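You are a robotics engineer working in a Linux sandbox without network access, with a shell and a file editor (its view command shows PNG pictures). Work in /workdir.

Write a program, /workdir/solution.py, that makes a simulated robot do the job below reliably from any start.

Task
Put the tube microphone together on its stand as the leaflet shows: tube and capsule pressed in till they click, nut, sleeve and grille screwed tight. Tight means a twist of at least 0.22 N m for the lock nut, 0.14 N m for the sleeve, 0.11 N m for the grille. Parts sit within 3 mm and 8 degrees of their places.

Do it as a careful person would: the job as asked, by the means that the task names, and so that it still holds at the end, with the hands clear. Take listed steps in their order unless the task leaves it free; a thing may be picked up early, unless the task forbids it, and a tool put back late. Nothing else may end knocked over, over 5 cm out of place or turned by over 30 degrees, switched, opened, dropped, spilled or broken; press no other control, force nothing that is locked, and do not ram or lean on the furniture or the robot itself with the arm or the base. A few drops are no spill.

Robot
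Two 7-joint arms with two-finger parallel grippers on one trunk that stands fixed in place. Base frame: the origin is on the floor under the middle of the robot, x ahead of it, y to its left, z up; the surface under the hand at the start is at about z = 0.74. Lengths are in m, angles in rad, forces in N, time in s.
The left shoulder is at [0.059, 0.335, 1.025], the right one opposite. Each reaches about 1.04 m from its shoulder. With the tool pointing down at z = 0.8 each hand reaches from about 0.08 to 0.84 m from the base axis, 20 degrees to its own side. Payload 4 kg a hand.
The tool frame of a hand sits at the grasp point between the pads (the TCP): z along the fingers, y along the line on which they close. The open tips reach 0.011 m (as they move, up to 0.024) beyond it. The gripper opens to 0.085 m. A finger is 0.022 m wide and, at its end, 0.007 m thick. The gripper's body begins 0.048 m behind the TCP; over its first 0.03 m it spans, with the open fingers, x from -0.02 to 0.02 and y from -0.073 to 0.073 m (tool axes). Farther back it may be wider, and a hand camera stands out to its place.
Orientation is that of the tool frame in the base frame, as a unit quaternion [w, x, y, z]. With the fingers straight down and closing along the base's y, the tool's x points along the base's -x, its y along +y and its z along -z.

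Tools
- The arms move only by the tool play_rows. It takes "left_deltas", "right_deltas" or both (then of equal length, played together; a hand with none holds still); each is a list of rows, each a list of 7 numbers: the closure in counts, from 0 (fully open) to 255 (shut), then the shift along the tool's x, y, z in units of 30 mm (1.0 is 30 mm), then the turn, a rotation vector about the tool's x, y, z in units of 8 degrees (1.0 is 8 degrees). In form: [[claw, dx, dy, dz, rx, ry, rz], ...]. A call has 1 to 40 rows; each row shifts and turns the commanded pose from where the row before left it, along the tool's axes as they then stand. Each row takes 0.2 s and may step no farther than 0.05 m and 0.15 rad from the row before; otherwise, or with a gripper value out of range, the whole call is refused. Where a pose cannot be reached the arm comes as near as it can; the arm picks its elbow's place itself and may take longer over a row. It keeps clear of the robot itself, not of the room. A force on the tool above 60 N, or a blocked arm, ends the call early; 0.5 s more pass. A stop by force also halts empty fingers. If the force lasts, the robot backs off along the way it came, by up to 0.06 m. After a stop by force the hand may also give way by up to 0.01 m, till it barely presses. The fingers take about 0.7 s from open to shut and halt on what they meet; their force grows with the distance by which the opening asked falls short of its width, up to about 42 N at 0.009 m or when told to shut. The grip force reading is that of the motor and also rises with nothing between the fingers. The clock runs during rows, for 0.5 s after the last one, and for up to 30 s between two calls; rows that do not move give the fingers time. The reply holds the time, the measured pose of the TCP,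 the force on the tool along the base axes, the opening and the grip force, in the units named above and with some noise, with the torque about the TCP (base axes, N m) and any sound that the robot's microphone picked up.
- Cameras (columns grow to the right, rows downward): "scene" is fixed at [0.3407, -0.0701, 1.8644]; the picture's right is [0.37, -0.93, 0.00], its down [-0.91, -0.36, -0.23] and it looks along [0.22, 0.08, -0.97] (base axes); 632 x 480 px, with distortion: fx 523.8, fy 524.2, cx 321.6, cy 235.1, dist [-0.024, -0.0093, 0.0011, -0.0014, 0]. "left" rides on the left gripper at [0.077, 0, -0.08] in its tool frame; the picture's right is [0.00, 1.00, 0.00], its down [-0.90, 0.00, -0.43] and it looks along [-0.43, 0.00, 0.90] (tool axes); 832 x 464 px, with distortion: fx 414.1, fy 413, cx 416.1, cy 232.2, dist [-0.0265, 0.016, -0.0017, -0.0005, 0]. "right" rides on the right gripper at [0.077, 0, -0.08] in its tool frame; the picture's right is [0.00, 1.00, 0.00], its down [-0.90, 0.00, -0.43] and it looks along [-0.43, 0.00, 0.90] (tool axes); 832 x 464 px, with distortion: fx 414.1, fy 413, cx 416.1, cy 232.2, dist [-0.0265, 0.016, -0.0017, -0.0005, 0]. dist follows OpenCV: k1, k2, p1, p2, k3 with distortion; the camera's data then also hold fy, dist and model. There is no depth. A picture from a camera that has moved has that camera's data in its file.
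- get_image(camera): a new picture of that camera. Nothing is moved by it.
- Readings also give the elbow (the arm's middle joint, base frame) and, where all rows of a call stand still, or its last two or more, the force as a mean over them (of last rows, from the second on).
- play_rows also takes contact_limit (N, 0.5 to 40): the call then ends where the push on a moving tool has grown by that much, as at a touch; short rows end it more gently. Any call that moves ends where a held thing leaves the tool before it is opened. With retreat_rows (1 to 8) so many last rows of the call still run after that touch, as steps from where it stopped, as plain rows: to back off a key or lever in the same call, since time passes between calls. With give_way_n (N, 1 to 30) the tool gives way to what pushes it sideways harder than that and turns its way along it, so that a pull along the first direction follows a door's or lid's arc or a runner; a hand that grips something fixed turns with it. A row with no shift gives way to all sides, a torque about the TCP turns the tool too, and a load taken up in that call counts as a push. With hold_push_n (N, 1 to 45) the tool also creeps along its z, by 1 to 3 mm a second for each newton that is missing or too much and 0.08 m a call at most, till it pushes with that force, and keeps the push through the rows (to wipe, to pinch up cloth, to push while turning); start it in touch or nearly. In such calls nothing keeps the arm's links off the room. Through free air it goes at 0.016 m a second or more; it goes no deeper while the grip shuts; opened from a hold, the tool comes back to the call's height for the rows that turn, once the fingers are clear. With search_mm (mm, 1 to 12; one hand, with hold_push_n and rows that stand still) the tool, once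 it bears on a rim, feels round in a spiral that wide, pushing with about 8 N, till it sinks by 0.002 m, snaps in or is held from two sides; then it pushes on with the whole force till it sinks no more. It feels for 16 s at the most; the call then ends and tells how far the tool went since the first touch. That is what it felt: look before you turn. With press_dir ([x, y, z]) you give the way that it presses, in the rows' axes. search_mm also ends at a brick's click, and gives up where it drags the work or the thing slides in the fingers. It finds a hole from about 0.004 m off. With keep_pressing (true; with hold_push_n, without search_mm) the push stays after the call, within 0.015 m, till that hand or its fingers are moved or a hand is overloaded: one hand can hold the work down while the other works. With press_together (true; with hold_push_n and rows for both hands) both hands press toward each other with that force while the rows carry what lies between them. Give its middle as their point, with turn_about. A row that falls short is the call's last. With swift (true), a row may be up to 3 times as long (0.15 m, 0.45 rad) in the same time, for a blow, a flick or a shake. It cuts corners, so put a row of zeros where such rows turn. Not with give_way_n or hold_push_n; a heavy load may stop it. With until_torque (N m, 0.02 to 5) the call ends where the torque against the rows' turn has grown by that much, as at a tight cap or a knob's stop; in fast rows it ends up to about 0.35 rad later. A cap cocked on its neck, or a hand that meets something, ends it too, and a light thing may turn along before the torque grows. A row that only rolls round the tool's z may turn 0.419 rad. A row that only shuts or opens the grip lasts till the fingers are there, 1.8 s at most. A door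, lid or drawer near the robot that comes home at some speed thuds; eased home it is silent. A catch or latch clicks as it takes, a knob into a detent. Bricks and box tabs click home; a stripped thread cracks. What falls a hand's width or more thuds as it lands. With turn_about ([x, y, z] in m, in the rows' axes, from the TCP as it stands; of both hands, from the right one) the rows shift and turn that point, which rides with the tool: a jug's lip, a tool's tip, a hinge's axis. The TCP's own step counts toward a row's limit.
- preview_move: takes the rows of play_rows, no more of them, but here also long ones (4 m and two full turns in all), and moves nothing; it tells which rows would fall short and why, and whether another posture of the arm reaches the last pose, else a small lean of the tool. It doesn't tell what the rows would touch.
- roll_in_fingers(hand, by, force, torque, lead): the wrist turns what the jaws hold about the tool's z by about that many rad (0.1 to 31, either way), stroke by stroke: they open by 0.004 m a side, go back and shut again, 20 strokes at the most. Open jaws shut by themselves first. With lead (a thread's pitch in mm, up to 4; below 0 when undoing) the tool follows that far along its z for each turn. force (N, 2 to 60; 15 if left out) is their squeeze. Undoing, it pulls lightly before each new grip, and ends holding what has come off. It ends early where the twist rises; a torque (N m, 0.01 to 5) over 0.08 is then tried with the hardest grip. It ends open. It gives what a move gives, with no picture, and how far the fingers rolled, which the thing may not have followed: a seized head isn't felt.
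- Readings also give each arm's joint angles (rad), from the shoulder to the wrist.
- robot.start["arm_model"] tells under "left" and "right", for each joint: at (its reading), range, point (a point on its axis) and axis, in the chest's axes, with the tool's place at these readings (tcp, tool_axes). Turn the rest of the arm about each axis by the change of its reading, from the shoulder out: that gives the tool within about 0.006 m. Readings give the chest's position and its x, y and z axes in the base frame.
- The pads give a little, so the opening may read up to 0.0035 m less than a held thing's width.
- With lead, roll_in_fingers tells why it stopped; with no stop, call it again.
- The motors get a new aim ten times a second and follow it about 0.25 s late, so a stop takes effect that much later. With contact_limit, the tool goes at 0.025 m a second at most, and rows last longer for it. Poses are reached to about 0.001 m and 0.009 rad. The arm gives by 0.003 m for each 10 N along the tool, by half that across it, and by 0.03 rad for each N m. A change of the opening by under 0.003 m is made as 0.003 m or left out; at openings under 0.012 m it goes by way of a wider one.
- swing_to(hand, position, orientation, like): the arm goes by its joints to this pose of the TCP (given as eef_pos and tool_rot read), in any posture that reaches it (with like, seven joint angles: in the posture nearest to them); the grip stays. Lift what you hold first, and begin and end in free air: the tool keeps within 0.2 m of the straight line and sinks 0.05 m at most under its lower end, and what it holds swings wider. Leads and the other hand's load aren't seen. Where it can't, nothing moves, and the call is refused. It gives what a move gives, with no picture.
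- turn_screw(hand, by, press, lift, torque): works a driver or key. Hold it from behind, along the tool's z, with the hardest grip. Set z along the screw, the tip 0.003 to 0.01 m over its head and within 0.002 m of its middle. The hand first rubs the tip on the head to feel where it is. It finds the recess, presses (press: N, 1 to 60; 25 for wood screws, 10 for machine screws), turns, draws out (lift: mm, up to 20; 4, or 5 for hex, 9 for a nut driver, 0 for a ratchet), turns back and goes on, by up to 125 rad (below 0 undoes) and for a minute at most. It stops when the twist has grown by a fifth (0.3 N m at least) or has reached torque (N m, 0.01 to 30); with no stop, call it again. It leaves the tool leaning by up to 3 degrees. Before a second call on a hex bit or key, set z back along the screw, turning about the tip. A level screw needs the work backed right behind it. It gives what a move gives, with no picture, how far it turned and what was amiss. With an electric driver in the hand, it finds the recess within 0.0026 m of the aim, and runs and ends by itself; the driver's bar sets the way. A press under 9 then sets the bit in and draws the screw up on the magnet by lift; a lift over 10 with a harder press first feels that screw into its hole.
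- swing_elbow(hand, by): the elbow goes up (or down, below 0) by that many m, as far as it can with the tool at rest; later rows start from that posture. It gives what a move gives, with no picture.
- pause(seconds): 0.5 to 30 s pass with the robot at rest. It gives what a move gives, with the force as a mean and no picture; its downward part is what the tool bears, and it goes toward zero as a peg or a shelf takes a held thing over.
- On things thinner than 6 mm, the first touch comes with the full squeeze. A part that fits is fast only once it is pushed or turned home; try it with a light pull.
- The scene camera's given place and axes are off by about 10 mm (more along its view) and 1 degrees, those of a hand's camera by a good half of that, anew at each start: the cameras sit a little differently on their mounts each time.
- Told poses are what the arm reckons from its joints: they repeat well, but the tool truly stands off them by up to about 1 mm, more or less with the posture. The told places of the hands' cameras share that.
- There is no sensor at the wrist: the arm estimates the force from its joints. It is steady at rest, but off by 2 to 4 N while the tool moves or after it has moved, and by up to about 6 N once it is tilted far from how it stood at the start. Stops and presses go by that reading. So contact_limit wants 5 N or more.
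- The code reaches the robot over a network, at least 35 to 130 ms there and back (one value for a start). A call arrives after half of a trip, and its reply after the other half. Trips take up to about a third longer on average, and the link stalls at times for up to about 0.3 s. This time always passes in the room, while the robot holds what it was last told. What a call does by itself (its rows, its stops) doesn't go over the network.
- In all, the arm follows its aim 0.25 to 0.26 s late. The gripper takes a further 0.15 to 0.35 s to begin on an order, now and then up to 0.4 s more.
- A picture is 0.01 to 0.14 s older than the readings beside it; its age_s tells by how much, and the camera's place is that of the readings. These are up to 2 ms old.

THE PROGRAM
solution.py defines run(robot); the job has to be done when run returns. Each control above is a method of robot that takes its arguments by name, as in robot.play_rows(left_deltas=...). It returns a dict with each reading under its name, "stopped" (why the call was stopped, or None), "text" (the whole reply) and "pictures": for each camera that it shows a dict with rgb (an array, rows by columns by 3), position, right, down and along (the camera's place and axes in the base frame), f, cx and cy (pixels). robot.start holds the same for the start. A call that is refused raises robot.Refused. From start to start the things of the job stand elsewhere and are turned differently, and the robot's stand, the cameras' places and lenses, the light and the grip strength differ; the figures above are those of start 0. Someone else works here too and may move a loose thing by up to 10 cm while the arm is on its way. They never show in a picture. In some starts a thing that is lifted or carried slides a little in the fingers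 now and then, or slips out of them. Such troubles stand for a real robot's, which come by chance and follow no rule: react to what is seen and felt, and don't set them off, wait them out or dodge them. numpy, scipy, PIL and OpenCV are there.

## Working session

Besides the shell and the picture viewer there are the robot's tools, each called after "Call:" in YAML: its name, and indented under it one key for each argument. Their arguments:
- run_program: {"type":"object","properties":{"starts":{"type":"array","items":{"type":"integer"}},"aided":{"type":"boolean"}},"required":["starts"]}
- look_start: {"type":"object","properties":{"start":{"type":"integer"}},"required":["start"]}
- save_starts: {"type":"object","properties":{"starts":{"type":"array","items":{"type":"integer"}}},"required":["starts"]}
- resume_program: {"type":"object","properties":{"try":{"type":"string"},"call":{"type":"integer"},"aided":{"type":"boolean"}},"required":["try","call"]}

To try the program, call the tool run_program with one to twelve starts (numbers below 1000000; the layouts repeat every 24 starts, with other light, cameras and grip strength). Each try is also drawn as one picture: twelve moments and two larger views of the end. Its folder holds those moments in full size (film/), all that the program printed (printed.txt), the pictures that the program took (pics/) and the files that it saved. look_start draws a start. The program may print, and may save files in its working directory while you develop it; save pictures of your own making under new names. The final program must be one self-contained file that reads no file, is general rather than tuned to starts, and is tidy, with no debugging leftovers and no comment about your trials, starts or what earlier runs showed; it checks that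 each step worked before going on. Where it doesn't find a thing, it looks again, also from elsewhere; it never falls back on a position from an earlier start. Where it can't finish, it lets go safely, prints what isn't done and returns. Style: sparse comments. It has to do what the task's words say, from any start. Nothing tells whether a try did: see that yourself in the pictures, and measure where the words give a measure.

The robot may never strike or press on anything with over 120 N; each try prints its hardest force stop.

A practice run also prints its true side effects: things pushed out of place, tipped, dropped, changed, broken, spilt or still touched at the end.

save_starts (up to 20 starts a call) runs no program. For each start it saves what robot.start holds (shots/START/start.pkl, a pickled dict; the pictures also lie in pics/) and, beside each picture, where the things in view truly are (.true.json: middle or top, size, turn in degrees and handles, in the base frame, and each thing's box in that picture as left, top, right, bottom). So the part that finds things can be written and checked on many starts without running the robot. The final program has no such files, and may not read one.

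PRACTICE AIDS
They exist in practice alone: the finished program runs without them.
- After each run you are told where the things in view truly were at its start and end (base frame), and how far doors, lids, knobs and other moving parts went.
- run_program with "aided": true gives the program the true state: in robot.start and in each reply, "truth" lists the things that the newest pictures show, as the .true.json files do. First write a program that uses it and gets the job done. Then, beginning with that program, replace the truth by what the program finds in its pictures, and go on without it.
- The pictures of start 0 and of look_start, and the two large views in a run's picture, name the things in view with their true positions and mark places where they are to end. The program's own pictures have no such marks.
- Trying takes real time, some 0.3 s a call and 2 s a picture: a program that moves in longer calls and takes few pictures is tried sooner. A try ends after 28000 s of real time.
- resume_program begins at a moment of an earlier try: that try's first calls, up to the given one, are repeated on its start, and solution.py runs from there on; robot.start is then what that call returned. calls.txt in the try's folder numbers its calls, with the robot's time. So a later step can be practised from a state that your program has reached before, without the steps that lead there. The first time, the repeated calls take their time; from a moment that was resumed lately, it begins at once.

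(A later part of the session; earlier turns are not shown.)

```bash
cd /workdir && cat src/10_geom.py src/20_shapes.py
```

```text
"""Puts the tube microphone together on its stand, in the order of the leaflet."""
import copy
import itertools

import cv2
import numpy as np
from scipy.spatial.transform import Rotation

MM = 0.001
DEG = np.pi / 180
TABLE = 0.74
HANDS = ("left", "right")
X, Y, Z = np.eye(3)


class Trouble(Exception):
    """A step did not go as planned."""


# ---------------------------------------------------------------- geometry

def norm(v):
    return np.linalg.norm(v, axis=-1)


def unit(v):
    v = np.asarray(v, float)
    return v / np.maximum(norm(v)[..., None], 1e-12)


def turn(vector):
    return Rotation.from_rotvec(vector).as_matrix()


def turn_of(matrix):
    return Rotation.from_matrix(matrix).as_rotvec()


def frame(place=(0, 0, 0), axes=np.eye(3)):
    pose = np.eye(4)
    pose[:3, :3], pose[:3, 3] = axes, place
    return pose


def spin(axis, angle):
    return frame(axes=turn(axis * angle))


def inv(pose):
    return frame(-pose[:3, :3].T @ pose[:3, 3], pose[:3, :3].T)


def apply(pose, points):
    return np.asarray(points) @ pose[:3, :3].T + pose[:3, 3]


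def shifted(pose, by):
    return frame(pose[:3, 3] + by, pose[:3, :3])


def apart(a, b):
    """Distance and angle between two poses."""
    return norm(a[:3, 3] - b[:3, 3]), norm(turn_of(a[:3, :3].T @ b[:3, :3]))


def nudge(step):
    return frame(step[:3], turn(step[3:]))


def part_way(a, b, share):
    change = inv(a) @ b
    return a @ nudge(share * np.r_[change[:3, 3], turn_of(change[:3, :3])])


def heading(v):
    return np.arctan2(v[1], v[0])


class Solids:
    """Boxes and cylinders; a row holds the middle, the axes, the half sizes and whether it is round."""

    def __init__(self, rows=()):
        self.rows = np.reshape(rows, (-1, 16))
        self.middle, self.half = self.rows[:, :3], self.rows[:, 12:15]
        self.axes, self.round = self.rows[:, 3:12].reshape(-1, 3, 3), self.rows[:, 15] > 0

    @staticmethod
    def one(pose, half, is_round=False):
        return Solids(np.r_[pose[:3, 3], pose[:3, :3].ravel(), half, is_round])

    def __add__(self, other):
        return Solids(np.vstack([self.rows, other.rows]))

    def at(self, pose):
        return Solids(np.c_[apply(pose, self.middle), (pose[:3, :3] @ self.axes).reshape(-1, 9), self.rows[:, 12:]])

    def local(self, points):
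        return (points[None] - self.middle[:, None]) @ self.axes

    def distance(self, points):
        flat = points.reshape(-1, 3)
        best = np.full(len(flat), 1.0)
        for middle, axes, half, is_round in zip(self.middle, self.axes, self.half, self.round):
            q = np.abs((flat - middle) @ axes)
            if is_round:
                q[:, 0], q[:, 1] = np.hypot(q[:, 0], q[:, 1]), -1
            q -= half
            out = np.maximum(q, 0)
            deep = np.minimum(np.maximum(np.maximum(q[:, 0], q[:, 1]), q[:, 2]), 0)
            best = np.minimum(best, np.sqrt(np.einsum("ij,ij->i", out, out)) + deep)
        return best.reshape(points.shape[:-1])

    def hide(self, points, eye, grow=0.0):
        """Which points have a solid between them and the eye."""
        if not len(self.rows) or not len(points):
            return np.zeros(len(points), bool)
        start = self.local(points)
        way = self.local(eye[None]) - start + 1e-12
        half = np.maximum(self.half + grow, 1e-5)[:, None]
        t0, t1 = (-half - start) / way, (half - start) / way
        enter, leave = np.minimum(t0, t1).max(2), np.maximum(t0, t1).min(2)
        a, b = (way[..., :2] ** 2).sum(2), (way * start)[..., :2].sum(2)
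        root = b * b - a * ((start[..., :2] ** 2).sum(2) - half[..., 0] ** 2)
        width = np.sqrt(np.maximum(root, 0))
        enter = np.where(self.round[:, None], np.maximum(enter, (-b - width) / a), enter)
        leave = np.where(self.round[:, None], np.minimum(leave, (-b + width) / a), leave)
        return (np.maximum(enter, 0) < np.minimum(leave, 1)).any(0)


# ---------------------------------------------------------------- shapes of the things (sizes in mm)

class Shape:
    """Sharp edges, curved skin, coloured spots and solids of a thing in its own frame."""

    def __init__(self, step=2.0):
        self.step = step
        self.edges, self.skin, self.spots = np.zeros((0, 6)), np.zeros((0, 6)), np.zeros((0, 7))
        self.solids, self.hull = Solids(), Solids()

    def _add(self, name, points, ways, at, *extra):
        rows = np.c_[apply(at, points.reshape(-1, 3) * MM), ways.reshape(-1, 3) @ at[:3, :3].T]
        rows = np.c_[rows, np.tile(extra, (len(rows), 1))]
        setattr(self, name, np.vstack([getattr(self, name), rows]))
        return self

    def join(self, other, at):
        for name in ("edges", "skin", "spots"):
            rows = getattr(other, name)
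            rows = np.c_[apply(at, rows[:, :3]), rows[:, 3:6] @ at[:3, :3].T, rows[:, 6:]]
            setattr(self, name, np.vstack([getattr(self, name), rows]))
        self.solids += other.solids.at(at)
        self.hull += other.hull.at(at)
        return self

    def _along(self, a, b, step=None):
        a, b = np.array(a, float), np.array(b, float)
        count = max(1, round(norm(b - a) / (step or self.step)))
        return a + (np.arange(count)[:, None] + 0.5) / count * (b - a)

    def _round(self, count):
        angle = np.arange(count) * 2 * np.pi / count
        return np.c_[np.cos(angle), np.sin(angle), np.zeros(count)]

    def solid(self, middle, half, is_round=False, at=np.eye(4), opaque=True):
        piece = Solids.one(at @ frame(np.array(middle) * MM), np.array(half) * MM, is_round)
        self.hull += piece
        if opaque:
            self.solids += piece
        return self

    def circle(self, r, z, at=np.eye(4)):
        out = self._round(max(12, round(2 * np.pi * r / self.step)))
        return self._add("edges", out * r + Z * z, np.cross(Z, out), at)

    def line(self, *corners, at=np.eye(4)):
        for a, b in zip(corners, corners[1:]):
            points = self._along(a, b)
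            self._add("edges", points, np.tile(unit(np.subtract(b, a)), (len(points), 1)), at)
        return self

    def rectangle(self, x0, x1, y, z, at=np.eye(4)):
        return self.line((x0, -y, z), (x1, -y, z), (x1, y, z), (x0, y, z), (x0, -y, z), at=at)

    def turned(self, *profile, at=np.eye(4), colour=None, outline=True):
        """The surface swept by a profile of (r, z) points that runs with the outside to its right."""
        for a, b in zip(profile, profile[1:]):
            dr, dz = unit(np.subtract(b, a))
            for r, z in self._along(a, b) if outline and abs(dz) > 0.05 else ():
                out = self._round(60)
                self._add("skin", out * r + Z * z, out * dz - Z * dr, at)
            for r, z in self._along(a, b, 2 * self.step) if colour is not None else ():
                out = self._round(max(4, round(np.pi * r / self.step)))
                self._add("spots", out * r + Z * z, out * dz - Z * dr, at, colour)
        return self

    def rod(self, r, z0, z1, at=np.eye(4), colour=None, rims=(0, 1), opaque=True):
        for k in rims:
            self.circle(r, (z0, z1)[k], at)
        self.turned((r, z0), (r, z1), at=at, colour=colour)
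        return self.solid((0, 0, (z0 + z1) / 2), (r, r, (z1 - z0) / 2), True, at, opaque)

    def face(self, r0, r1, z, colour, at=np.eye(4)):
        """A flat ring; it faces up where r0 > r1."""
        return self.turned((r0, z), (r1, z), at=at, colour=colour)

    def block(self, x0, x1, y, z0, z1, at=np.eye(4), colour=None):
        self.rectangle(x0, x1, y, z0, at).rectangle(x0, x1, y, z1, at)
        for a, b in itertools.product((x0, x1), (-y, y)):
            self.line((a, b, z0), (a, b, z1), at=at)
        if colour is not None:
            for a in self._along([x0], [x1], 2 * self.step)[:, 0]:
                points = self._along((a, -y, z1), (a, y, z1), 2 * self.step)
                self._add("spots", points, np.tile(Z, (len(points), 1)), at, colour)
        return self.solid(((x0 + x1) / 2, 0, (z0 + z1) / 2), ((x1 - x0) / 2, y, (z1 - z0) / 2), at=at)

    def bend(self, r, z, radius, first, last, at=np.eye(4), colour=None):
        """A rounded rim: an arc about (r, z), swept round the axis."""
        angle = np.linspace(first, last, round((last - first) / 9) + 1) * DEG
        count = max(24, round(2 * np.pi * (r + radius) / self.step))
        out = self._round(count)
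        for k, a in enumerate(angle):
            normal = (out * np.cos(a) + Z * np.sin(a)) @ turn(Z * k * 2.4)
            self._add("skin", (out * r + Z * z) @ turn(Z * k * 2.4) + normal * radius, normal, at)
        profile = np.c_[r + radius * np.cos(angle), z + radius * np.sin(angle)][::5]
        return self.turned(*profile, at=at, colour=colour, outline=False)


def beside(x):
    return frame((x * MM, 0, 0))


BLACK, GREY, BRASS, TEAL, RED, WOOD, PAPER = range(7)
POST, SOCKET, DISC = 65, -61, 13
SCREEN = frame((0, 0, 0.1657), turn(Y * 90 * DEG))
BOARD = spin(Y, -63 * DEG)

SHAPES = {
    "base": Shape(2.5).rod(89.8, 1.5, 9.3, beside(DISC))
    .turned((86, 12), (0, 16), at=beside(DISC), colour=BLACK, outline=False)
    .solid((DISC, 0, 6), (87.5, 87.5, 6), True).solid((DISC, 0, 8), (84, 84, 8), True, opaque=False)
    .rod(15.1, 16.2, 24.6).rod(6.15, 25, 33.7, rims=(1,))
    .rod(10, 14.5, 36, beside(POST)).block(POST - 5, POST + 5, 5, 36, 45.4).rod(3.6, 45.4, 56, beside(POST), rims=(1,))
    .block(SOCKET - 7.7, SOCKET + 7.7, 11.7, 15.3, 39).rectangle(SOCKET - 3.6, SOCKET + 3.6, 6.7, 39),
    "ring": Shape(1.5).rod(14.35, 0.4, 8.9, colour=RED).circle(7.4, 9.8).circle(7.4, 0.2)
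    .face(14, 7.4, 10, RED).face(7.4, 14, 0, RED).solid((0, 0, 5), (13, 13, 5), True),
    "mount": Shape().rod(26.8, 0, 25.2, colour=BLACK).circle(25.2, 25.2).face(26, 0, 25.2, BLACK).face(0, 26, 0, BLACK)
    .bend(41.8, 2.7, 2.8, -180, 180, colour=BLACK).solid((0, 0, 4.5), (45, 45, 4.5), True, opaque=False)
    .block(POST - 12.7, POST + 12.7, 12.8, 0, 11.5, colour=BLACK).rectangle(POST - 5.9, POST + 5.9, 5.9, 11.5)
    .rectangle(POST - 5.9, POST + 5.9, 5.9, 0).block(41, POST - 12.7, 6.7, 0, 11.5),
    "nut": Shape(1.5).rod(13.9, 0.5, 16, rims=(0,)).circle(13.05, 17.7).solid((0, 0, 16.5), (13, 13, 1.2), True),
    "body": Shape().rod(23.05, 1.55, 29.45).rod(23.05, 29.45, 33.1, colour=BLACK, rims=(1,))
    .rod(23.05, 33.1, 35.55, rims=(1,)).rod(19.6, 37.2, 43.5, colour=BRASS, rims=(0,)).circle(18.15, 45.5)
    .circle(6.85, 45.5).face(18, 7, 46, BRASS).solid((0, 0, 22.7), (17.5, 17.5, 22.7), True),
    "tube": Shape(1.2).rod(5.2, 0, 14, rims=(), opaque=False).rod(10.45, 9, 43.2, rims=(0,), opaque=False)
    .rod(6.05, 14.6, 38.6, colour=GREY, rims=()).rod(8.9, 14.15, 15.1, rims=()).rod(8.9, 38.15, 39.1, rims=())
    .circle(8.9, 14.65).circle(8.9, 38.6).turned((10, 44.8), (7.9, 51.7), colour=GREY).circle(10, 44.8).circle(7.9, 51.7)
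    .solid((0, 0, 45.8), (9.4, 9.4, 1), True).solid((0, 0, 48.2), (7.9, 7.9, 3.5), True)
    .solid((0, 0, 51), (7, 7, 6), True, opaque=False),
    "sleeve": Shape().rod(22.95, 0.1, 76.95, colour=TEAL).circle(20.3, 0).rod(19.8, 78.2, 84.2, colour=BRASS, rims=(0,))
    .circle(18.2, 86).circle(4.85, 86).face(18, 5, 86, BRASS).solid((0, 0, 82), (17.5, 17.5, 4), True),
    "capsule": Shape(1.2).rod(3.7, 0.5, 6, rims=(0,)).rod(11.95, 7.95, 19.65, colour=BRASS)
    .rod(11.95, 19.65, 22.4, rims=(1,)).rod(11.95, 22.4, 27.6, colour=BRASS, rims=(1,)).circle(10.9, 29).circle(9.77, 29)
    .face(4, 11, 6, BRASS).face(11, 0, 29, BRASS).solid((0, 0, 17.5), (10.6, 10.6, 11.5), True),
    "grille": Shape().rod(23, 0.1, 12.2).circle(20.3, 0.1).rod(22.7, 12.2, 39.7, colour=GREY, rims=())
    .bend(4.5, 39.7, 18.2, 0, 90, colour=GREY).solid((0, 0, 46), (17, 17, 7), True)
    .solid((0, 0, 50), (14, 14, 8), True, opaque=False),
    "filter": Shape(3).block(-3, 3, 6.1, 0, 41).rod(6.2, 41, 120, colour=BLACK, rims=(0,))
    .bend(42.9, 0, 4.1, -180, 180, SCREEN).face(40, 0, 0, BLACK, SCREEN).face(0, 40, 0, BLACK, SCREEN)
    .solid((0, 0, 0), (44, 44, 1), True, SCREEN).solid((0, 0, 0), (47, 47, 4), True, SCREEN, opaque=False),
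    "holder": Shape(4).block(-175, 35, 35, 0, 24, colour=WOOD).circle(6.8, 24, beside(-148))
    .circle(4.7, 24, beside(-85)),
    "leaflet": Shape(8).block(0, 297, 210, -4, 0, BOARD, PAPER).solid((140, 0, 60), (60, 210, 60), opaque=False),
}


def fingertip(width):
    """How far the tips reach beyond the TCP at an opening."""
    return 0.05715 * np.sqrt(1 - ((width / 2 - 0.005) / 0.05715) ** 2) - 0.0322


def pads(width):
    """The edges of the finger pads in the tool frame."""
    shape, tip = Shape(1.5), fingertip(width) / MM
    for side in (1, -1):
        inner, outer, root = side * (width / MM / 2 + 0.3), side * (width / MM / 2 + 6.7), tip - 37.5
        shape.line((11, outer, tip - 16), (11, outer, tip - 5)).line((11, inner, root), (11, outer, root))
        shape.line((-11, inner, root + 3), (-11, inner, tip - 5)).line((-6, inner, tip), (6, inner, tip))
    return shape
```

```bash
cd /workdir && cat src/30_vision.py
```

```text
# ---------------------------------------------------------------- seeing

def lookup(image, uv):
    uv = np.asarray(uv, np.float32)
    flat = uv.reshape(-1, 2)
    padded = np.zeros(((len(flat) // 1000 + 1) * 1000, 2), np.float32)
    padded[:len(flat)] = flat
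    values = cv2.remap(image, padded.reshape(-1, 1000, 2), None, cv2.INTER_LINEAR)
    return values.reshape(len(padded), -1)[:len(flat)].reshape(uv.shape[:-1] + image.shape[2:])


def blur(image, sigma):
    return cv2.GaussianBlur(image, (0, 0), sigma)


def gradients(image):
    gx, gy = (cv2.Sobel(image, cv2.CV_32F, k, 1 - k, scale=1 / 8) for k in (1, 0))
    return (gx * gx).mean(2), (gy * gy).mean(2), (gx * gy).mean(2)


def doubled(normal):
    return np.c_[normal[:, 0] ** 2 - normal[:, 1] ** 2, 2 * normal[:, 0] * normal[:, 1]]


class View:
    """A picture with its camera's pose and a map of its sharp edges."""

    def __init__(self, picture, mount=np.eye(4), blockers=Solids()):
        axes = np.array([picture["right"], picture["down"], picture["along"]]).T
        self.told = frame(picture["position"], turn(turn_of(axes)))
        self.mount, self.blockers = mount, blockers
        self.focal = np.array([picture["f"], picture.get("fy", picture["f"])])
        self.centre = np.array([picture["cx"], picture["cy"]])
        self.lens = np.array(picture.get("dist", np.zeros(5)), float)
        self.rgb = blur(picture["rgb"].astype(np.float32), 0.7)
        self.size = np.array(self.rgb.shape[1::-1])
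        xx, yy, xy = gradients(self.rgb)
        broad = gradients(blur(self.rgb, 2.5))
        self.noise = max(float(np.median(np.sqrt(xx + yy))), 0.3)
        sharp = np.maximum(np.sqrt(xx + yy) - np.sqrt(broad[0] + broad[1]), 0)
        self.edgy = sharp ** 2 / (sharp ** 2 + (2 * self.noise + 0.6) ** 2)
        # Edge directions as doubled angles, so that light-dark and dark-light count alike.
        self.field = np.dstack([xx - yy, 2 * xy]) * (self.edgy / (xx + yy + 1e-6))[..., None]
        self.blurred = {0: self.field}

    @property
    def pose(self):
        return self.told @ self.mount

    def soft_field(self, sigma):
        if sigma not in self.blurred:
            self.blurred[sigma] = blur(self.field, sigma) * np.hypot(1, sigma / 1.2).astype(np.float32)
        return self.blurred[sigma]

    def pixels(self, points):
        q = apply(inv(self.pose), points)
        a, b = (q[..., k] / np.maximum(q[..., 2], 1e-3) for k in (0, 1))
        k1, k2, p1, p2 = self.lens[:4]
        rr = np.minimum(a * a + b * b, 2)
        gain = 1 + k1 * rr + k2 * rr * rr
        return np.stack([a * gain + 2 * p1 * a * b + p2 * (rr + 2 * a * a),
                         b * gain + p1 * (rr + 2 * b * b) + 2 * p2 * a * b], -1) * self.focal + self.centre

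    def inside(self, uv, border=4):
        return ((uv > border) & (uv < self.size - border)).all(-1)

    def visible(self, points, own, others):
        eye = self.pose[:3, 3]
        keep = np.flatnonzero(self.inside(self.pixels(points)))
        for solids, grow in ((own, -0.4 * MM), (others, -0.2 * MM), (self.blockers, 1.0 * MM)):
            keep = keep[~solids.hide(points[keep], eye, grow)]
        return keep

    def outline(self, shape, pose, others=Solids()):
        """Visible edge points of a shape: place, pixel, normal in the picture and pixels moved per metre."""
        eye = apply(inv(pose), self.pose[:3, 3])
        sight = unit(shape.edges[:, :3] - eye)
        across = np.cross(shape.edges[:, 3:], sight)
        grazed = np.abs((unit(shape.skin[:, :3] - eye) * shape.skin[:, 3:]).sum(1)) < 0.055
        rows = np.vstack([np.c_[shape.edges[:, :3], unit(across)][norm(across) > 0.15], shape.skin[grazed]])
        points = apply(pose, rows[:, :3])
        keep = self.visible(points, shape.solids.at(pose), others)
        points, normal = points[keep], rows[keep, 3:] @ pose[:3, :3].T
        uv = self.pixels(points)
        slope = np.stack([self.pixels(points + 1e-5 * axis) - uv for axis in (X, Y, Z)], 1) / 1e-5
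        run = np.einsum("ni,nik->nk", np.cross(normal, points - self.pose[:3, 3]), slope)
        return points, uv, unit(run[:, ::-1] * [1, -1]), slope

    def nearest_edges(self, uv, normal, reach):
        """Signed distance in pixels to the likeliest edge along each normal, and how much it counts."""
        steps = np.arange(-np.ceil(reach * 2) - 3, np.ceil(reach * 2) + 4) / 2
        line = uv[:, None] + steps[:, None] * normal[:, None]
        side = normal[:, None, ::-1] * [1, -1]
        profile = sum(lookup(self.rgb, line + k * side) for k in (-1, 0, 1)) / 3
        rise = np.sqrt(((profile[:, 2:] - profile[:, :-2]) ** 2).mean(2))
        before, here, after = rise[:, :-2], rise[:, 1:-1], rise[:, 2:]
        where = steps[2:-2] + 0.25 * (before - after) / np.minimum(before - 2 * here + after, -1e-6)
        agree = np.maximum((lookup(self.field, line[:, 2:-2]) * doubled(normal)[:, None]).sum(2), 0) ** 2
        agree *= (here >= before) & (here > after)
        best = (agree * np.sqrt(here) * np.exp(-(steps[2:-2] / reach) ** 2)).argmax(1)
        rows = np.arange(len(uv))
        return np.clip(where[rows, best], -reach - 1, reach + 1), agree[rows, best]


def edge_terms(view, shape, pose, others, reach):
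    """Edge misfits of a shape in a view, their weights, the points, and how a point's shift changes its misfit."""
    points, uv, normal, slope = view.outline(shape, pose, others)
    misfit, weight = view.nearest_edges(uv, normal, reach)
    weight = weight / (1 + (misfit / (0.6 * reach)) ** 2) ** 2
    return misfit, weight, points, np.einsum("nik,nk->ni", slope, normal)


def levers(points, pull, about):
    """Change of each misfit for a shift along, and a turn about, the axes of a frame."""
    return np.c_[pull @ about[:3, :3], np.cross(points - about[:3, 3], pull) @ about[:3, :3]]


def refine(shape, pose, views, spread, about=None, others=Solids(), reaches=(3, 2, 2, 1.5, 1.5)):
    """Fits a pose to the edges. spread tells how far it may be off along and about the axes of a frame."""
    about = frame(pose[:3, 3]) if about is None else about
    spread = np.asarray(spread, float)
    first, step, support = inv(about) @ pose, np.zeros(6), 0.0
    for reach in reaches:
        terms = [edge_terms(view, shape, pose, others, reach) for view in views]
        misfit, weight, points, pull = (np.concatenate(column) for column in zip(*terms))
        lever = levers(points, pull, about @ frame(step[:3] * spread[:3])) * spread
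        step += np.linalg.solve((lever.T * weight) @ lever + np.eye(6), (lever.T * weight) @ misfit - step)
        pose = about @ nudge(step * spread) @ first
        support = weight.sum() / (len(weight) + 10)
    return pose, support


def grid(reach, step, axes=(X, Y)):
    line = np.arange(-round(reach / step), round(reach / step) + 1) * step
    return np.array(list(itertools.product(line, repeat=len(axes)))) @ np.array(axes)


def edge_scores(view, shape, pose, shifts, others, sigma, most=160):
    """For each shift of the pose, how well the picture's edges agree with the shape's, summed; and their count."""
    points, _, normal, _ = view.outline(shape, pose, others)
    pick = np.linspace(0, len(points) - 1, min(most, len(points))).astype(int)
    found = lookup(view.soft_field(sigma), view.pixels(points[pick] + shifts[:, None]))
    share = len(points) / max(len(pick), 1)
    return np.einsum("snk,nk->s", found, doubled(normal[pick])) * share, len(points)


def seek(shape, poses, views, shifts, others=Solids(), sigma=1.5, most=160):
    """The best of the poses with the best of the shifts, and its score."""
    scores = []
    for pose in poses:
        sums, counts = zip(*(edge_scores(view, shape, pose, shifts, others, sigma, most) for view in views))
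        scores.append(sum(sums) / (sum(counts) + 10))
    k, j = np.unravel_index(np.argmax(scores), (len(poses), len(shifts)))
    return shifted(poses[k], shifts[j]), scores[k][j]


def turned_about(pose, point, angles):
    return [frame(point) @ spin(Z, angle) @ frame(-point) @ pose for angle in angles]


def calibrate(views, base):
    """How a hand's camera truly sits, from its views of the open fingers and of the stand base."""
    shape, fingers = SHAPES["base"], pads(OPEN)
    bare = [copy.copy(view) for view in views]
    for view in bare:
        view.blockers = Solids()
    shifts = grid(16 * MM, 1.6 * MM, (X, Y, Z))
    scores = sum(edge_scores(view, fingers, view.tool, -shifts @ view.pose[:3, :3].T, Solids(), 3)[0] for view in bare)
    mount = views[0].mount @ frame(shifts[scores.argmax()])
    spread = np.r_[0.02, 0.02, 0.001, 2e-4, 2e-4, 0.2, 0.008, 0.008, 0.008, 0.012, 0.012, 0.012]
    for k, reach in enumerate((8, 5, 0, 8, 6, 4, 3, 2, 2, 1.5, 1.5)):
        for view in views + bare:
            view.mount = mount
        if not reach:
            base = seek(shape, [base], views, grid(0.036, 0.002), sigma=4)[0]
            middle = apply(base, X * DISC * MM)
            base = seek(shape, turned_about(base, middle, np.arange(120) * 3 * DEG), views, grid(0.002, 0.002),
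                        sigma=3, most=600)[0]
            continue
        normal = np.eye(12)
        right = np.r_[0, 0, TABLE - base[2, 3], np.cross(base[:3, 2], Z)[:2], 0, -mount[:3, 3], -turn_of(mount[:3, :3])]
        right, support = right / spread, []
        for view, thing, pose in [(v, fingers, v.tool) for v in bare] + [(v, shape, base) for v in views if k > 1]:
            misfit, weight, points, pull = edge_terms(view, thing, pose, Solids(), reach)
            support.append(weight.sum() / (len(weight) + 10))
            weight = weight if thing is shape else weight / len(views)
            lever = np.c_[levers(points, pull, frame(base[:3, 3])) * (thing is shape), -levers(points, pull, view.pose)]
            lever *= spread
            normal, right = normal + (lever.T * weight) @ lever, right + (lever.T * weight) @ misfit
        step = np.linalg.solve(normal, right) * spread
        base, mount = frame(base[:3, 3] + step[:3], turn(step[3:6]) @ base[:3, :3]), mount @ nudge(step[6:])
    return mount, base, min(support[len(views):])
```

```bash
cd /workdir && cat src/40_arm.py
```

```text
# ---------------------------------------------------------------- arms

OPEN = 0.085
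CAMERA = frame((0.077, 0, -0.08), turn(Y * -25.5 * DEG) @ turn(Z * 90 * DEG))
DOWN = turn(Y * np.pi)
ROOM = (Solids.one(frame((0, 0, 0.6)), (0.14, 0.38, 0.34))            # the trunk
        + Solids.one(frame((1.4, 0, 1)), (0.32, 2, 1))                 # the wall
        + Solids.one(frame((0.7, -1.1, 0.45)), (0.6, 0.5, 0.5)))       # the shelf beside the table


def rotations(axis, angle):
    k = np.cross(np.eye(3), axis)
    angle = np.asarray(angle)[..., None, None]
    return np.eye(3) + np.sin(angle) * k + (1 - np.cos(angle)) * (k @ k)


def times(matrix, vector):
    return (matrix @ np.asarray(vector)[..., None])[..., 0]


def dot(a, b):
    return (a * b).sum(-1)


def wrapped(angle):
    return (angle + np.pi) % (2 * np.pi) - np.pi


def angle_about(axis, a, b):
    return np.arctan2(dot(np.cross(a, b), axis), dot(a, b) - dot(a, axis) * dot(b, axis))


def angle_giving(m, axis, u, value, sign):
    """The turn of u about the axis after which its dot product with m has the value."""
    fixed = dot(m, axis) * dot(u, axis)
    a, b = dot(m, u) - fixed, dot(m, np.cross(axis, u))
    ratio = (value - fixed) / np.hypot(a, b)
    return wrapped(np.arctan2(b, a) + sign * np.arccos(np.where(np.abs(ratio) <= 1, ratio, np.nan)))


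class Chain:
    """Kinematics of one arm."""
    SWIVELS = np.repeat(np.linspace(-2.1, 2.1, 15), 2)
    FLIPS = np.tile([1, -1], 15)

    def __init__(self, start, side):
        model = start["arm_model"][side]
        moved = frame(start["chest position"], turn(turn_of(np.array(start["chest axes"]).T)))
        self.points, self.axes, self.limits = np.zeros((7, 3)), np.zeros((7, 3)), np.array(model["range"])
        for j, (point, axis, angle) in enumerate(zip(model["point"], unit(model["axis"]), model["at"])):
            self.points[j], self.axes[j] = apply(moved, point), moved[:3, :3] @ axis
            moved = moved @ frame(point) @ spin(axis, -angle) @ frame(-np.array(point))
        self.tool = moved @ frame(model["tcp"], turn(turn_of(np.array(model["tool_axes"]).T)))
        self.shoulder = self.points[0] + self.axes[0] * dot(self.points[1] - self.points[0], self.axes[0])
        self.wrist = apply(inv(self.tool), self.points[5])

    def forward(self, q):
        """Tool poses and joint places for postures."""
        axes, shift, joints = np.eye(3), np.zeros(q.shape[:-1] + (3,)), []
        for j in range(7):
            joints.append(times(axes, self.points[j]) + shift)
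            axes = axes @ rotations(self.axes[j], q[..., j])
            shift = joints[-1] - times(axes, self.points[j])
        tool = np.zeros(q.shape[:-1] + (4, 4))
        tool[..., :3, :3], tool[..., :3, 3] = axes @ self.tool[:3, :3], times(axes, self.tool[:3, 3]) + shift
        tool[..., 3, 3] = 1
        return tool, np.stack(joints, -2)

    def inverse(self, tools):
        """For each tool pose one posture for each elbow swivel and wrist flip; nan where there is none."""
        p, a = self.points, self.axes
        aim = (times(tools[..., :3, :3], self.wrist) + tools[..., :3, 3] - self.shoulder)[..., None, :]
        swivel = rotations(a[2], self.SWIVELS)
        fore, upper = p[5] - p[3], p[3] - p[2] - times(swivel.swapaxes(1, 2), self.shoulder - p[2])
        q4 = angle_giving(upper, a[3], fore, (dot(aim, aim) - dot(fore, fore) - dot(upper, upper)) / 2, 1)
        elbow = swivel @ rotations(a[3], q4)
        reach = times(elbow, fore) + times(swivel, upper)
        q2 = angle_giving(Z, a[1], reach, aim[..., 2], np.sign(a[1, 1]))
        q1 = angle_about(a[0], times(rotations(a[1], q2), reach), aim)
        arm = rotations(a[0], q1) @ rotations(a[1], q2) @ elbow
        rest = arm.swapaxes(-1, -2) @ (tools[..., None, :3, :3] @ self.tool[:3, :3].T)
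        last = times(rest, a[6])
        q6 = angle_giving(a[4], a[5], a[6], dot(last, a[4]), self.FLIPS)
        q5 = angle_about(a[4], times(rotations(a[5], q6), a[6]), last)
        roll = (rotations(a[4], q5) @ rotations(a[5], q6)).swapaxes(-1, -2) @ rest
        q7 = angle_about(a[6], a[5], times(roll, a[5]))
        return np.stack(np.broadcast_arrays(q1, q2, self.SWIVELS, q4, q5, q6, q7), -1)

    def bent(self, q, places):
        """Postures near the given ones that bring the TCP to the places."""
        for _ in range(6):
            tools = self.forward(q[:, None] + np.vstack([np.zeros(7), 1e-4 * np.eye(7)]))[0][..., :3, 3]
            slope = (tools[:, 1:] - tools[:, :1]) / 1e-4
            pull = np.linalg.solve(slope.swapaxes(1, 2) @ slope + 1e-3 * np.eye(3), (places - tools[:, 0])[..., None])
            q = np.clip(q + np.clip((slope @ pull)[..., 0], -0.4, 0.4), *(self.limits + [0.15, -0.15]).T)
        return q

    def strain(self, q):
        """How awkward postures are: near a limit, stretched out or with the wrist in line."""
        room = np.minimum(q - self.limits[:, 0], self.limits[:, 1] - q)
        cost = (np.maximum(0.5 - room, 0) ** 2).sum(-1) * 8 + 0.15 * q[..., 2] ** 2
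        cost += 3 * np.maximum(0.8 - q[..., 3], 0) + 2 * np.maximum(0.3 - np.abs(q[..., 5]), 0)
        return np.where(room.min(-1) > 0.13, cost, np.inf)


def gripper_balls(width):
    """Balls (x, y, z, radius) that cover the gripper with its camera; the first 24 are the pads."""
    half, tip = width / MM / 2, fingertip(width) / MM
    balls = [(x, side * (half + 3.5), tip - z, 3.5) for side in (1, -1) for x in (-7.5, 0, 7.5) for z in (3.5, 11, 20, 32)]
    for side in (1, -1):
        balls += [(0, side * (half + 8), tip - z, 8.5) for z in (22, 32)]
        balls += [(x, side * (half + 13), tip - 47, 12) for x in (-5, 5)]
        balls += [(0, side * (half + 22), tip - 58, 16), (0, side * (half / 2 + 32), -68, 22), (0, side * 26, -68, 23)]
        balls += [(62, side * 22, -160, 40)]
    balls += [(0, 0, -70, 24), (0, 0, -104, 44), (0, 0, -135, 46), (85, 0, -92, 32), (70, 0, -125, 32)]
    balls += [(0, 0, z, 54) for z in (-175, -220, -265, -310)]
    return np.array(balls) * MM


def spread_over(tools, balls):
    return np.einsum("...ij,nj->...ni", tools[..., :3, :3], balls[:, :3]) + tools[..., None, :3, 3]


def link(a, b, radius):
    along = unit(b - a)
    across = unit(np.cross(along, np.eye(3)[np.abs(along).argmin()]))
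    pose = frame((a + b) / 2, np.array([across, np.cross(along, across), along]).T)
    return Solids.one(pose, (radius, radius, norm(b - a) / 2 + radius * 0.8), True)


def between(a, b, step):
    return np.linspace(a, b, int(np.abs(b - a).max() / step) + 2)


class Hand:
    """One arm with its gripper and camera. Poses are in the frame in which its pictures are told."""

    def __init__(self, robot, side):
        self.robot, self.side, self.reading = robot, side, robot.start
        self.chain = Chain(robot.start, side)
        self.mount, self.claw, self.sounds = np.eye(4), 0, ""
        self.offsets, self.load = [], np.zeros((0, 4))
        self.note_offset(robot.start["pictures"][side])
        self.other, self.aim, self.doubt = None, self.told(), 1

    def note_offset(self, picture):
        self.offsets.append(picture["position"] - apply(self.told(), CAMERA[:3, 3]))

    def read(self, name):
        return np.array(self.reading[f"{self.side}_{name}"])

    def told(self):
        return frame(self.read("eef_pos"), Rotation.from_quat(np.roll(self.read("tool_rot"), -1)).as_matrix())

    @property
    def pose(self):
        return shifted(self.told(), np.mean(self.offsets, 0))

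    @property
    def posture(self):
        return self.read("joint angles")

    @property
    def width(self):
        return float(np.clip(self.read("gripper_width"), 0, OPEN))

    def call(self, control, **arguments):
        self.reading = self.other.reading = getattr(self.robot, control)(**arguments)
        return self.reading

    def solids(self):
        joints, pose, half = self.chain.forward(self.posture)[1], self.pose, self.width / 2
        tip = fingertip(self.width)
        hand = Solids.one(frame((0, 0, -0.063)), (0.02, half / 2 + 0.052, 0.015))
        hand += Solids.one(frame((0.065, 0, -0.15)), (0.04, 0.05, 0.045))
        for side in (1, -1):
            hand += Solids.one(frame((0, side * (half + 0.0035), tip - 0.0188)), (0.011, 0.0035, 0.0188))
            hand += Solids.one(frame((0, side * (half + 0.008), tip - 0.027)), (0.008, 0.007, 0.014))
            hand += Solids.one(frame((0, side * (half + 0.018), tip - 0.052)), (0.016, 0.019, 0.014))
        arm = link(joints[1], joints[3], 0.06) + link(joints[3], joints[5], 0.05)
        return hand.at(pose) + arm + link(joints[5], apply(pose, (0, 0, -0.115)), 0.046)

    def camera_solid(self):
        return Solids.one(self.pose @ frame((0.085, 0, -0.092)), (0.025, 0.025, 0.025))

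    # ------------------------------------------------------------ planning

    def arm_gap(self, joints, solids):
        """Least distance of upper arm and forearm from the solids and the table."""
        shares = np.linspace(0, 1, 6)[:, None]
        elbow = joints[..., None, 3, :]
        points = np.concatenate([elbow + (joints[..., None, 1, :] - elbow) * shares[:4],
                                 elbow + (joints[..., None, 5, :] - elbow) * shares], -2)
        return np.minimum(solids.distance(points), points[..., 2] - TABLE - 0.01).min(-1) - 0.06

    def gap(self, q, solids):
        """Least distance of arm, gripper and load from the solids and from what may lie on the table."""
        tools, joints = self.chain.forward(q)
        balls = np.vstack([gripper_balls(self.width)[::-1][:30], gripper_balls(self.width)[:24:4], self.load])
        points = spread_over(tools, balls)
        hand = np.minimum(solids.distance(points), points[..., 2] - TABLE - 0.005) - balls[:, 3]
        return np.minimum(hand.min(-1), self.arm_gap(joints, solids))

    def rate(self, paths, solids):
        """Cost of each straight path of tool poses, and the best posture in which to start it."""
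        q = self.chain.inverse(paths)
        cost = self.chain.strain(q).max(1)
        jump = np.nan_to_num(np.abs(np.diff(q, axis=1)).max((1, 3), initial=0), nan=9)
        cost += np.where(jump < 1.0, jump, np.inf) + 0.06 * np.nan_to_num(np.abs(q[:, 0] - self.posture)).sum(-1)
        order = np.argsort(cost, axis=1)[:, :5]
        cost = np.take_along_axis(cost, order, 1)
        q = np.take_along_axis(q, order[:, None, :, None], 2).swapaxes(1, 2)
        live = np.isfinite(cost)
        gap = self.arm_gap(self.chain.forward(q[live][:, [0, -1]])[1], solids).min(1)
        cost[live] += np.where(gap > 0.015, 25 * np.maximum(0.06 - gap, 0), np.inf)
        best = cost.argmin(1)
        return cost[np.arange(len(cost)), best], q[np.arange(len(cost)), best, 0]

    def route(self, goal, solids):
        """Postures from here to the goal between which the joints can go straight."""
        ends = np.array([self.posture, goal])
        near_ends = self.gap(ends, solids) - 0.003

        def free(a, b):
            q = between(a, b, 0.04)
            away = np.abs(q[:, None] - ends).max(2)
            return (self.gap(q, solids) > np.minimum((near_ends + 0.04 * away).min(1), 0.025)).all()

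        def shortened(path):
            short, at = [], 0
            while at < len(path) - 1:
                at = next(j for j in range(len(path) - 1, at, -1) if j == at + 1 or free(path[at], path[j]))
                short.append(path[at])
            return short

        if free(*ends):
            return [goal]
        shares = np.array([0.06, 0.28, 0.5, 0.72, 0.94])[:, None]
        a, b = self.chain.forward(ends)[0][:, :3, 3]
        for lift, back in sorted(itertools.product((0, 0.025, 0.05, 0.08, 0.12, 0.18), (0, 0.06, 0.12)), key=sum):
            places = a + (b - a) * shares + Z * lift - X * back * np.sin(np.pi * shares)
            path = [ends[0], *self.chain.bent(ends[0] + (ends[1] - ends[0]) * shares, places), goal]
            if all(map(free, path, path[1:])):
                return shortened(path)
        chance = np.random.default_rng(0)
        trees = [[[ends[0]]], [[ends[1]]]]
        for k in range(1500):
            own, far = trees[k % 2], trees[1 - k % 2]
            wish = ends[0] + (ends[1] - ends[0]) * chance.uniform(-0.1, 1.1, 7) + chance.normal(0, 0.3 + k / 1500, 7)
            wish = np.clip(wish - np.eye(7)[1] * chance.uniform(0, 0.4), *(self.chain.limits + [0.2, -0.2]).T)
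            branch = min(own, key=lambda path: norm(path[-1] - wish))
            wish = branch[-1] + (wish - branch[-1]) * min(1, chance.uniform(0.3, 2) / norm(wish - branch[-1]))
            if not free(branch[-1], wish):
                continue
            own.append(branch + [wish])
            meeting = min(far, key=lambda path: norm(path[-1] - wish))
            if free(wish, meeting[-1]):
                return shortened((own[-1] + meeting[::-1])[::-1 if k % 2 else 1])
        raise Trouble(f"no free way for the {self.side} arm")

    # ------------------------------------------------------------ moving

    def swing(self, tools, postures):
        """To the last of the poses by the joints; where that is refused, halfway and on, or through all of them."""
        pose, half = tools[-1], len(tools) // 2
        place = pose[:3, 3] - np.mean(self.offsets, 0)
        try:
            reply = self.call("swing_to", hand=self.side, position=place.tolist(), like=postures[-1].tolist(),
                              orientation=np.roll(Rotation.from_matrix(pose[:3, :3]).as_quat(), 1).tolist())
        except self.robot.Refused:
            if half < 4:
                return self.move(pose)
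            self.swing(tools[:half + 1], postures[:half + 1])
            return self.swing(tools[half:], postures[half:])
        self.aim, self.doubt = frame(place, pose[:3, :3]), 0
        if reply["stopped"]:
            self.lose_aim()
            raise Trouble(f"the {self.side} arm was stopped: {reply['stopped']}")

    def travel(self, pose, posture, solids):
        """Goes by the joints, in legs that each keep the tool near a straight line."""
        corners = [self.posture] + self.route(posture, solids)
        for a, b in zip(corners, corners[1:]):
            q = between(a, b, 0.05)
            tools = self.chain.forward(q)[0]
            if b is corners[-1]:
                tools[-1] = pose
            at = 0
            while at < len(q) - 1:
                to = next(j for j in range(len(q) - 1, at, -1) if self.near_line(tools[at:j + 1, :3, 3]))
                self.swing(tools[at:to + 1], q[at:to + 1])
                at = to

    @staticmethod
    def near_line(points):
        stray = norm(points - np.linspace(points[0], points[-1], len(points))).max()
        return stray < 0.15 and points[:, 2].min() > points[[0, -1], 2].min() - 0.03

    def lose_aim(self):
        self.aim, self.doubt = self.told(), 0.5

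    def play(self, steps, **options):
        """Plays steps (shift and turn, in the tool's axes) and keeps track of the pose that is commanded."""
        rows = [[float(self.claw), *map(float, step[:3] / 0.03), *map(float, step[3:] / (8 * DEG))] for step in steps]
        reply = self.call("play_rows", **{f"{self.side}_deltas": rows}, **options)
        for step in steps:
            self.aim = self.aim @ nudge(step)
        astray = apart(self.aim, self.told())[0] > 3 * MM
        if reply["stopped"] or "search_mm" in options or astray and self.doubt > 0.4:
            self.lose_aim()
        elif np.any(steps) and not astray:
            self.aim = part_way(self.aim, self.told(), self.doubt)
            self.doubt /= 1 + self.doubt
        return reply

    def steps_to(self, goal, step):
        here = shifted(self.aim, np.mean(self.offsets, 0))
        way, twist = goal[:3, 3] - here[:3, 3], turn_of(here[:3, :3].T @ goal[:3, :3])
        count = int(np.clip(np.ceil(max(norm(way) / step, norm(twist) / 0.1)), 1, 38))
        return [np.r_[way @ here[:3, :3] @ turn(twist * k / count), twist] / count for k in range(count)]

    def slide(self, goal, step=0.02, **options):
        """Straight to a pose; tells why it was stopped, if it was."""
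        return self.play(self.steps_to(goal, step), **options)["stopped"]

    def move(self, goal, step=0.02, within=3 * MM):
        """Straight to a pose through free air."""
        stopped, aim = self.slide(goal, step, contact_limit=10), goal
        for _ in range(4):
            if stopped or apart(self.pose, goal)[0] < within:
                break
            aim = shifted(aim, 0.4 * np.clip(goal[:3, 3] - self.pose[:3, 3], -2 * MM, 2 * MM))
            stopped = self.slide(aim, contact_limit=10)
        off, askew = apart(self.pose, goal)
        if stopped or off > max(within, 3 * MM) or askew > 0.05:
            raise Trouble(f"the {self.side} hand did not get to its place: {stopped or 'out of reach'}")

    def grip(self, width):
        claw = int(round(255 * (1 - np.clip(width / OPEN, 0, 1))))
        if claw != self.claw:
            self.claw = claw
            self.play([np.zeros(6)])

    def picture(self):
        picture = self.robot.get_image(camera=self.side)["pictures"][self.side]
        self.note_offset(picture)
        view = View(picture, self.mount, self.solids() + self.other.solids() + self.other.camera_solid())
        view.tool = view.told @ inv(CAMERA)
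        return view
```

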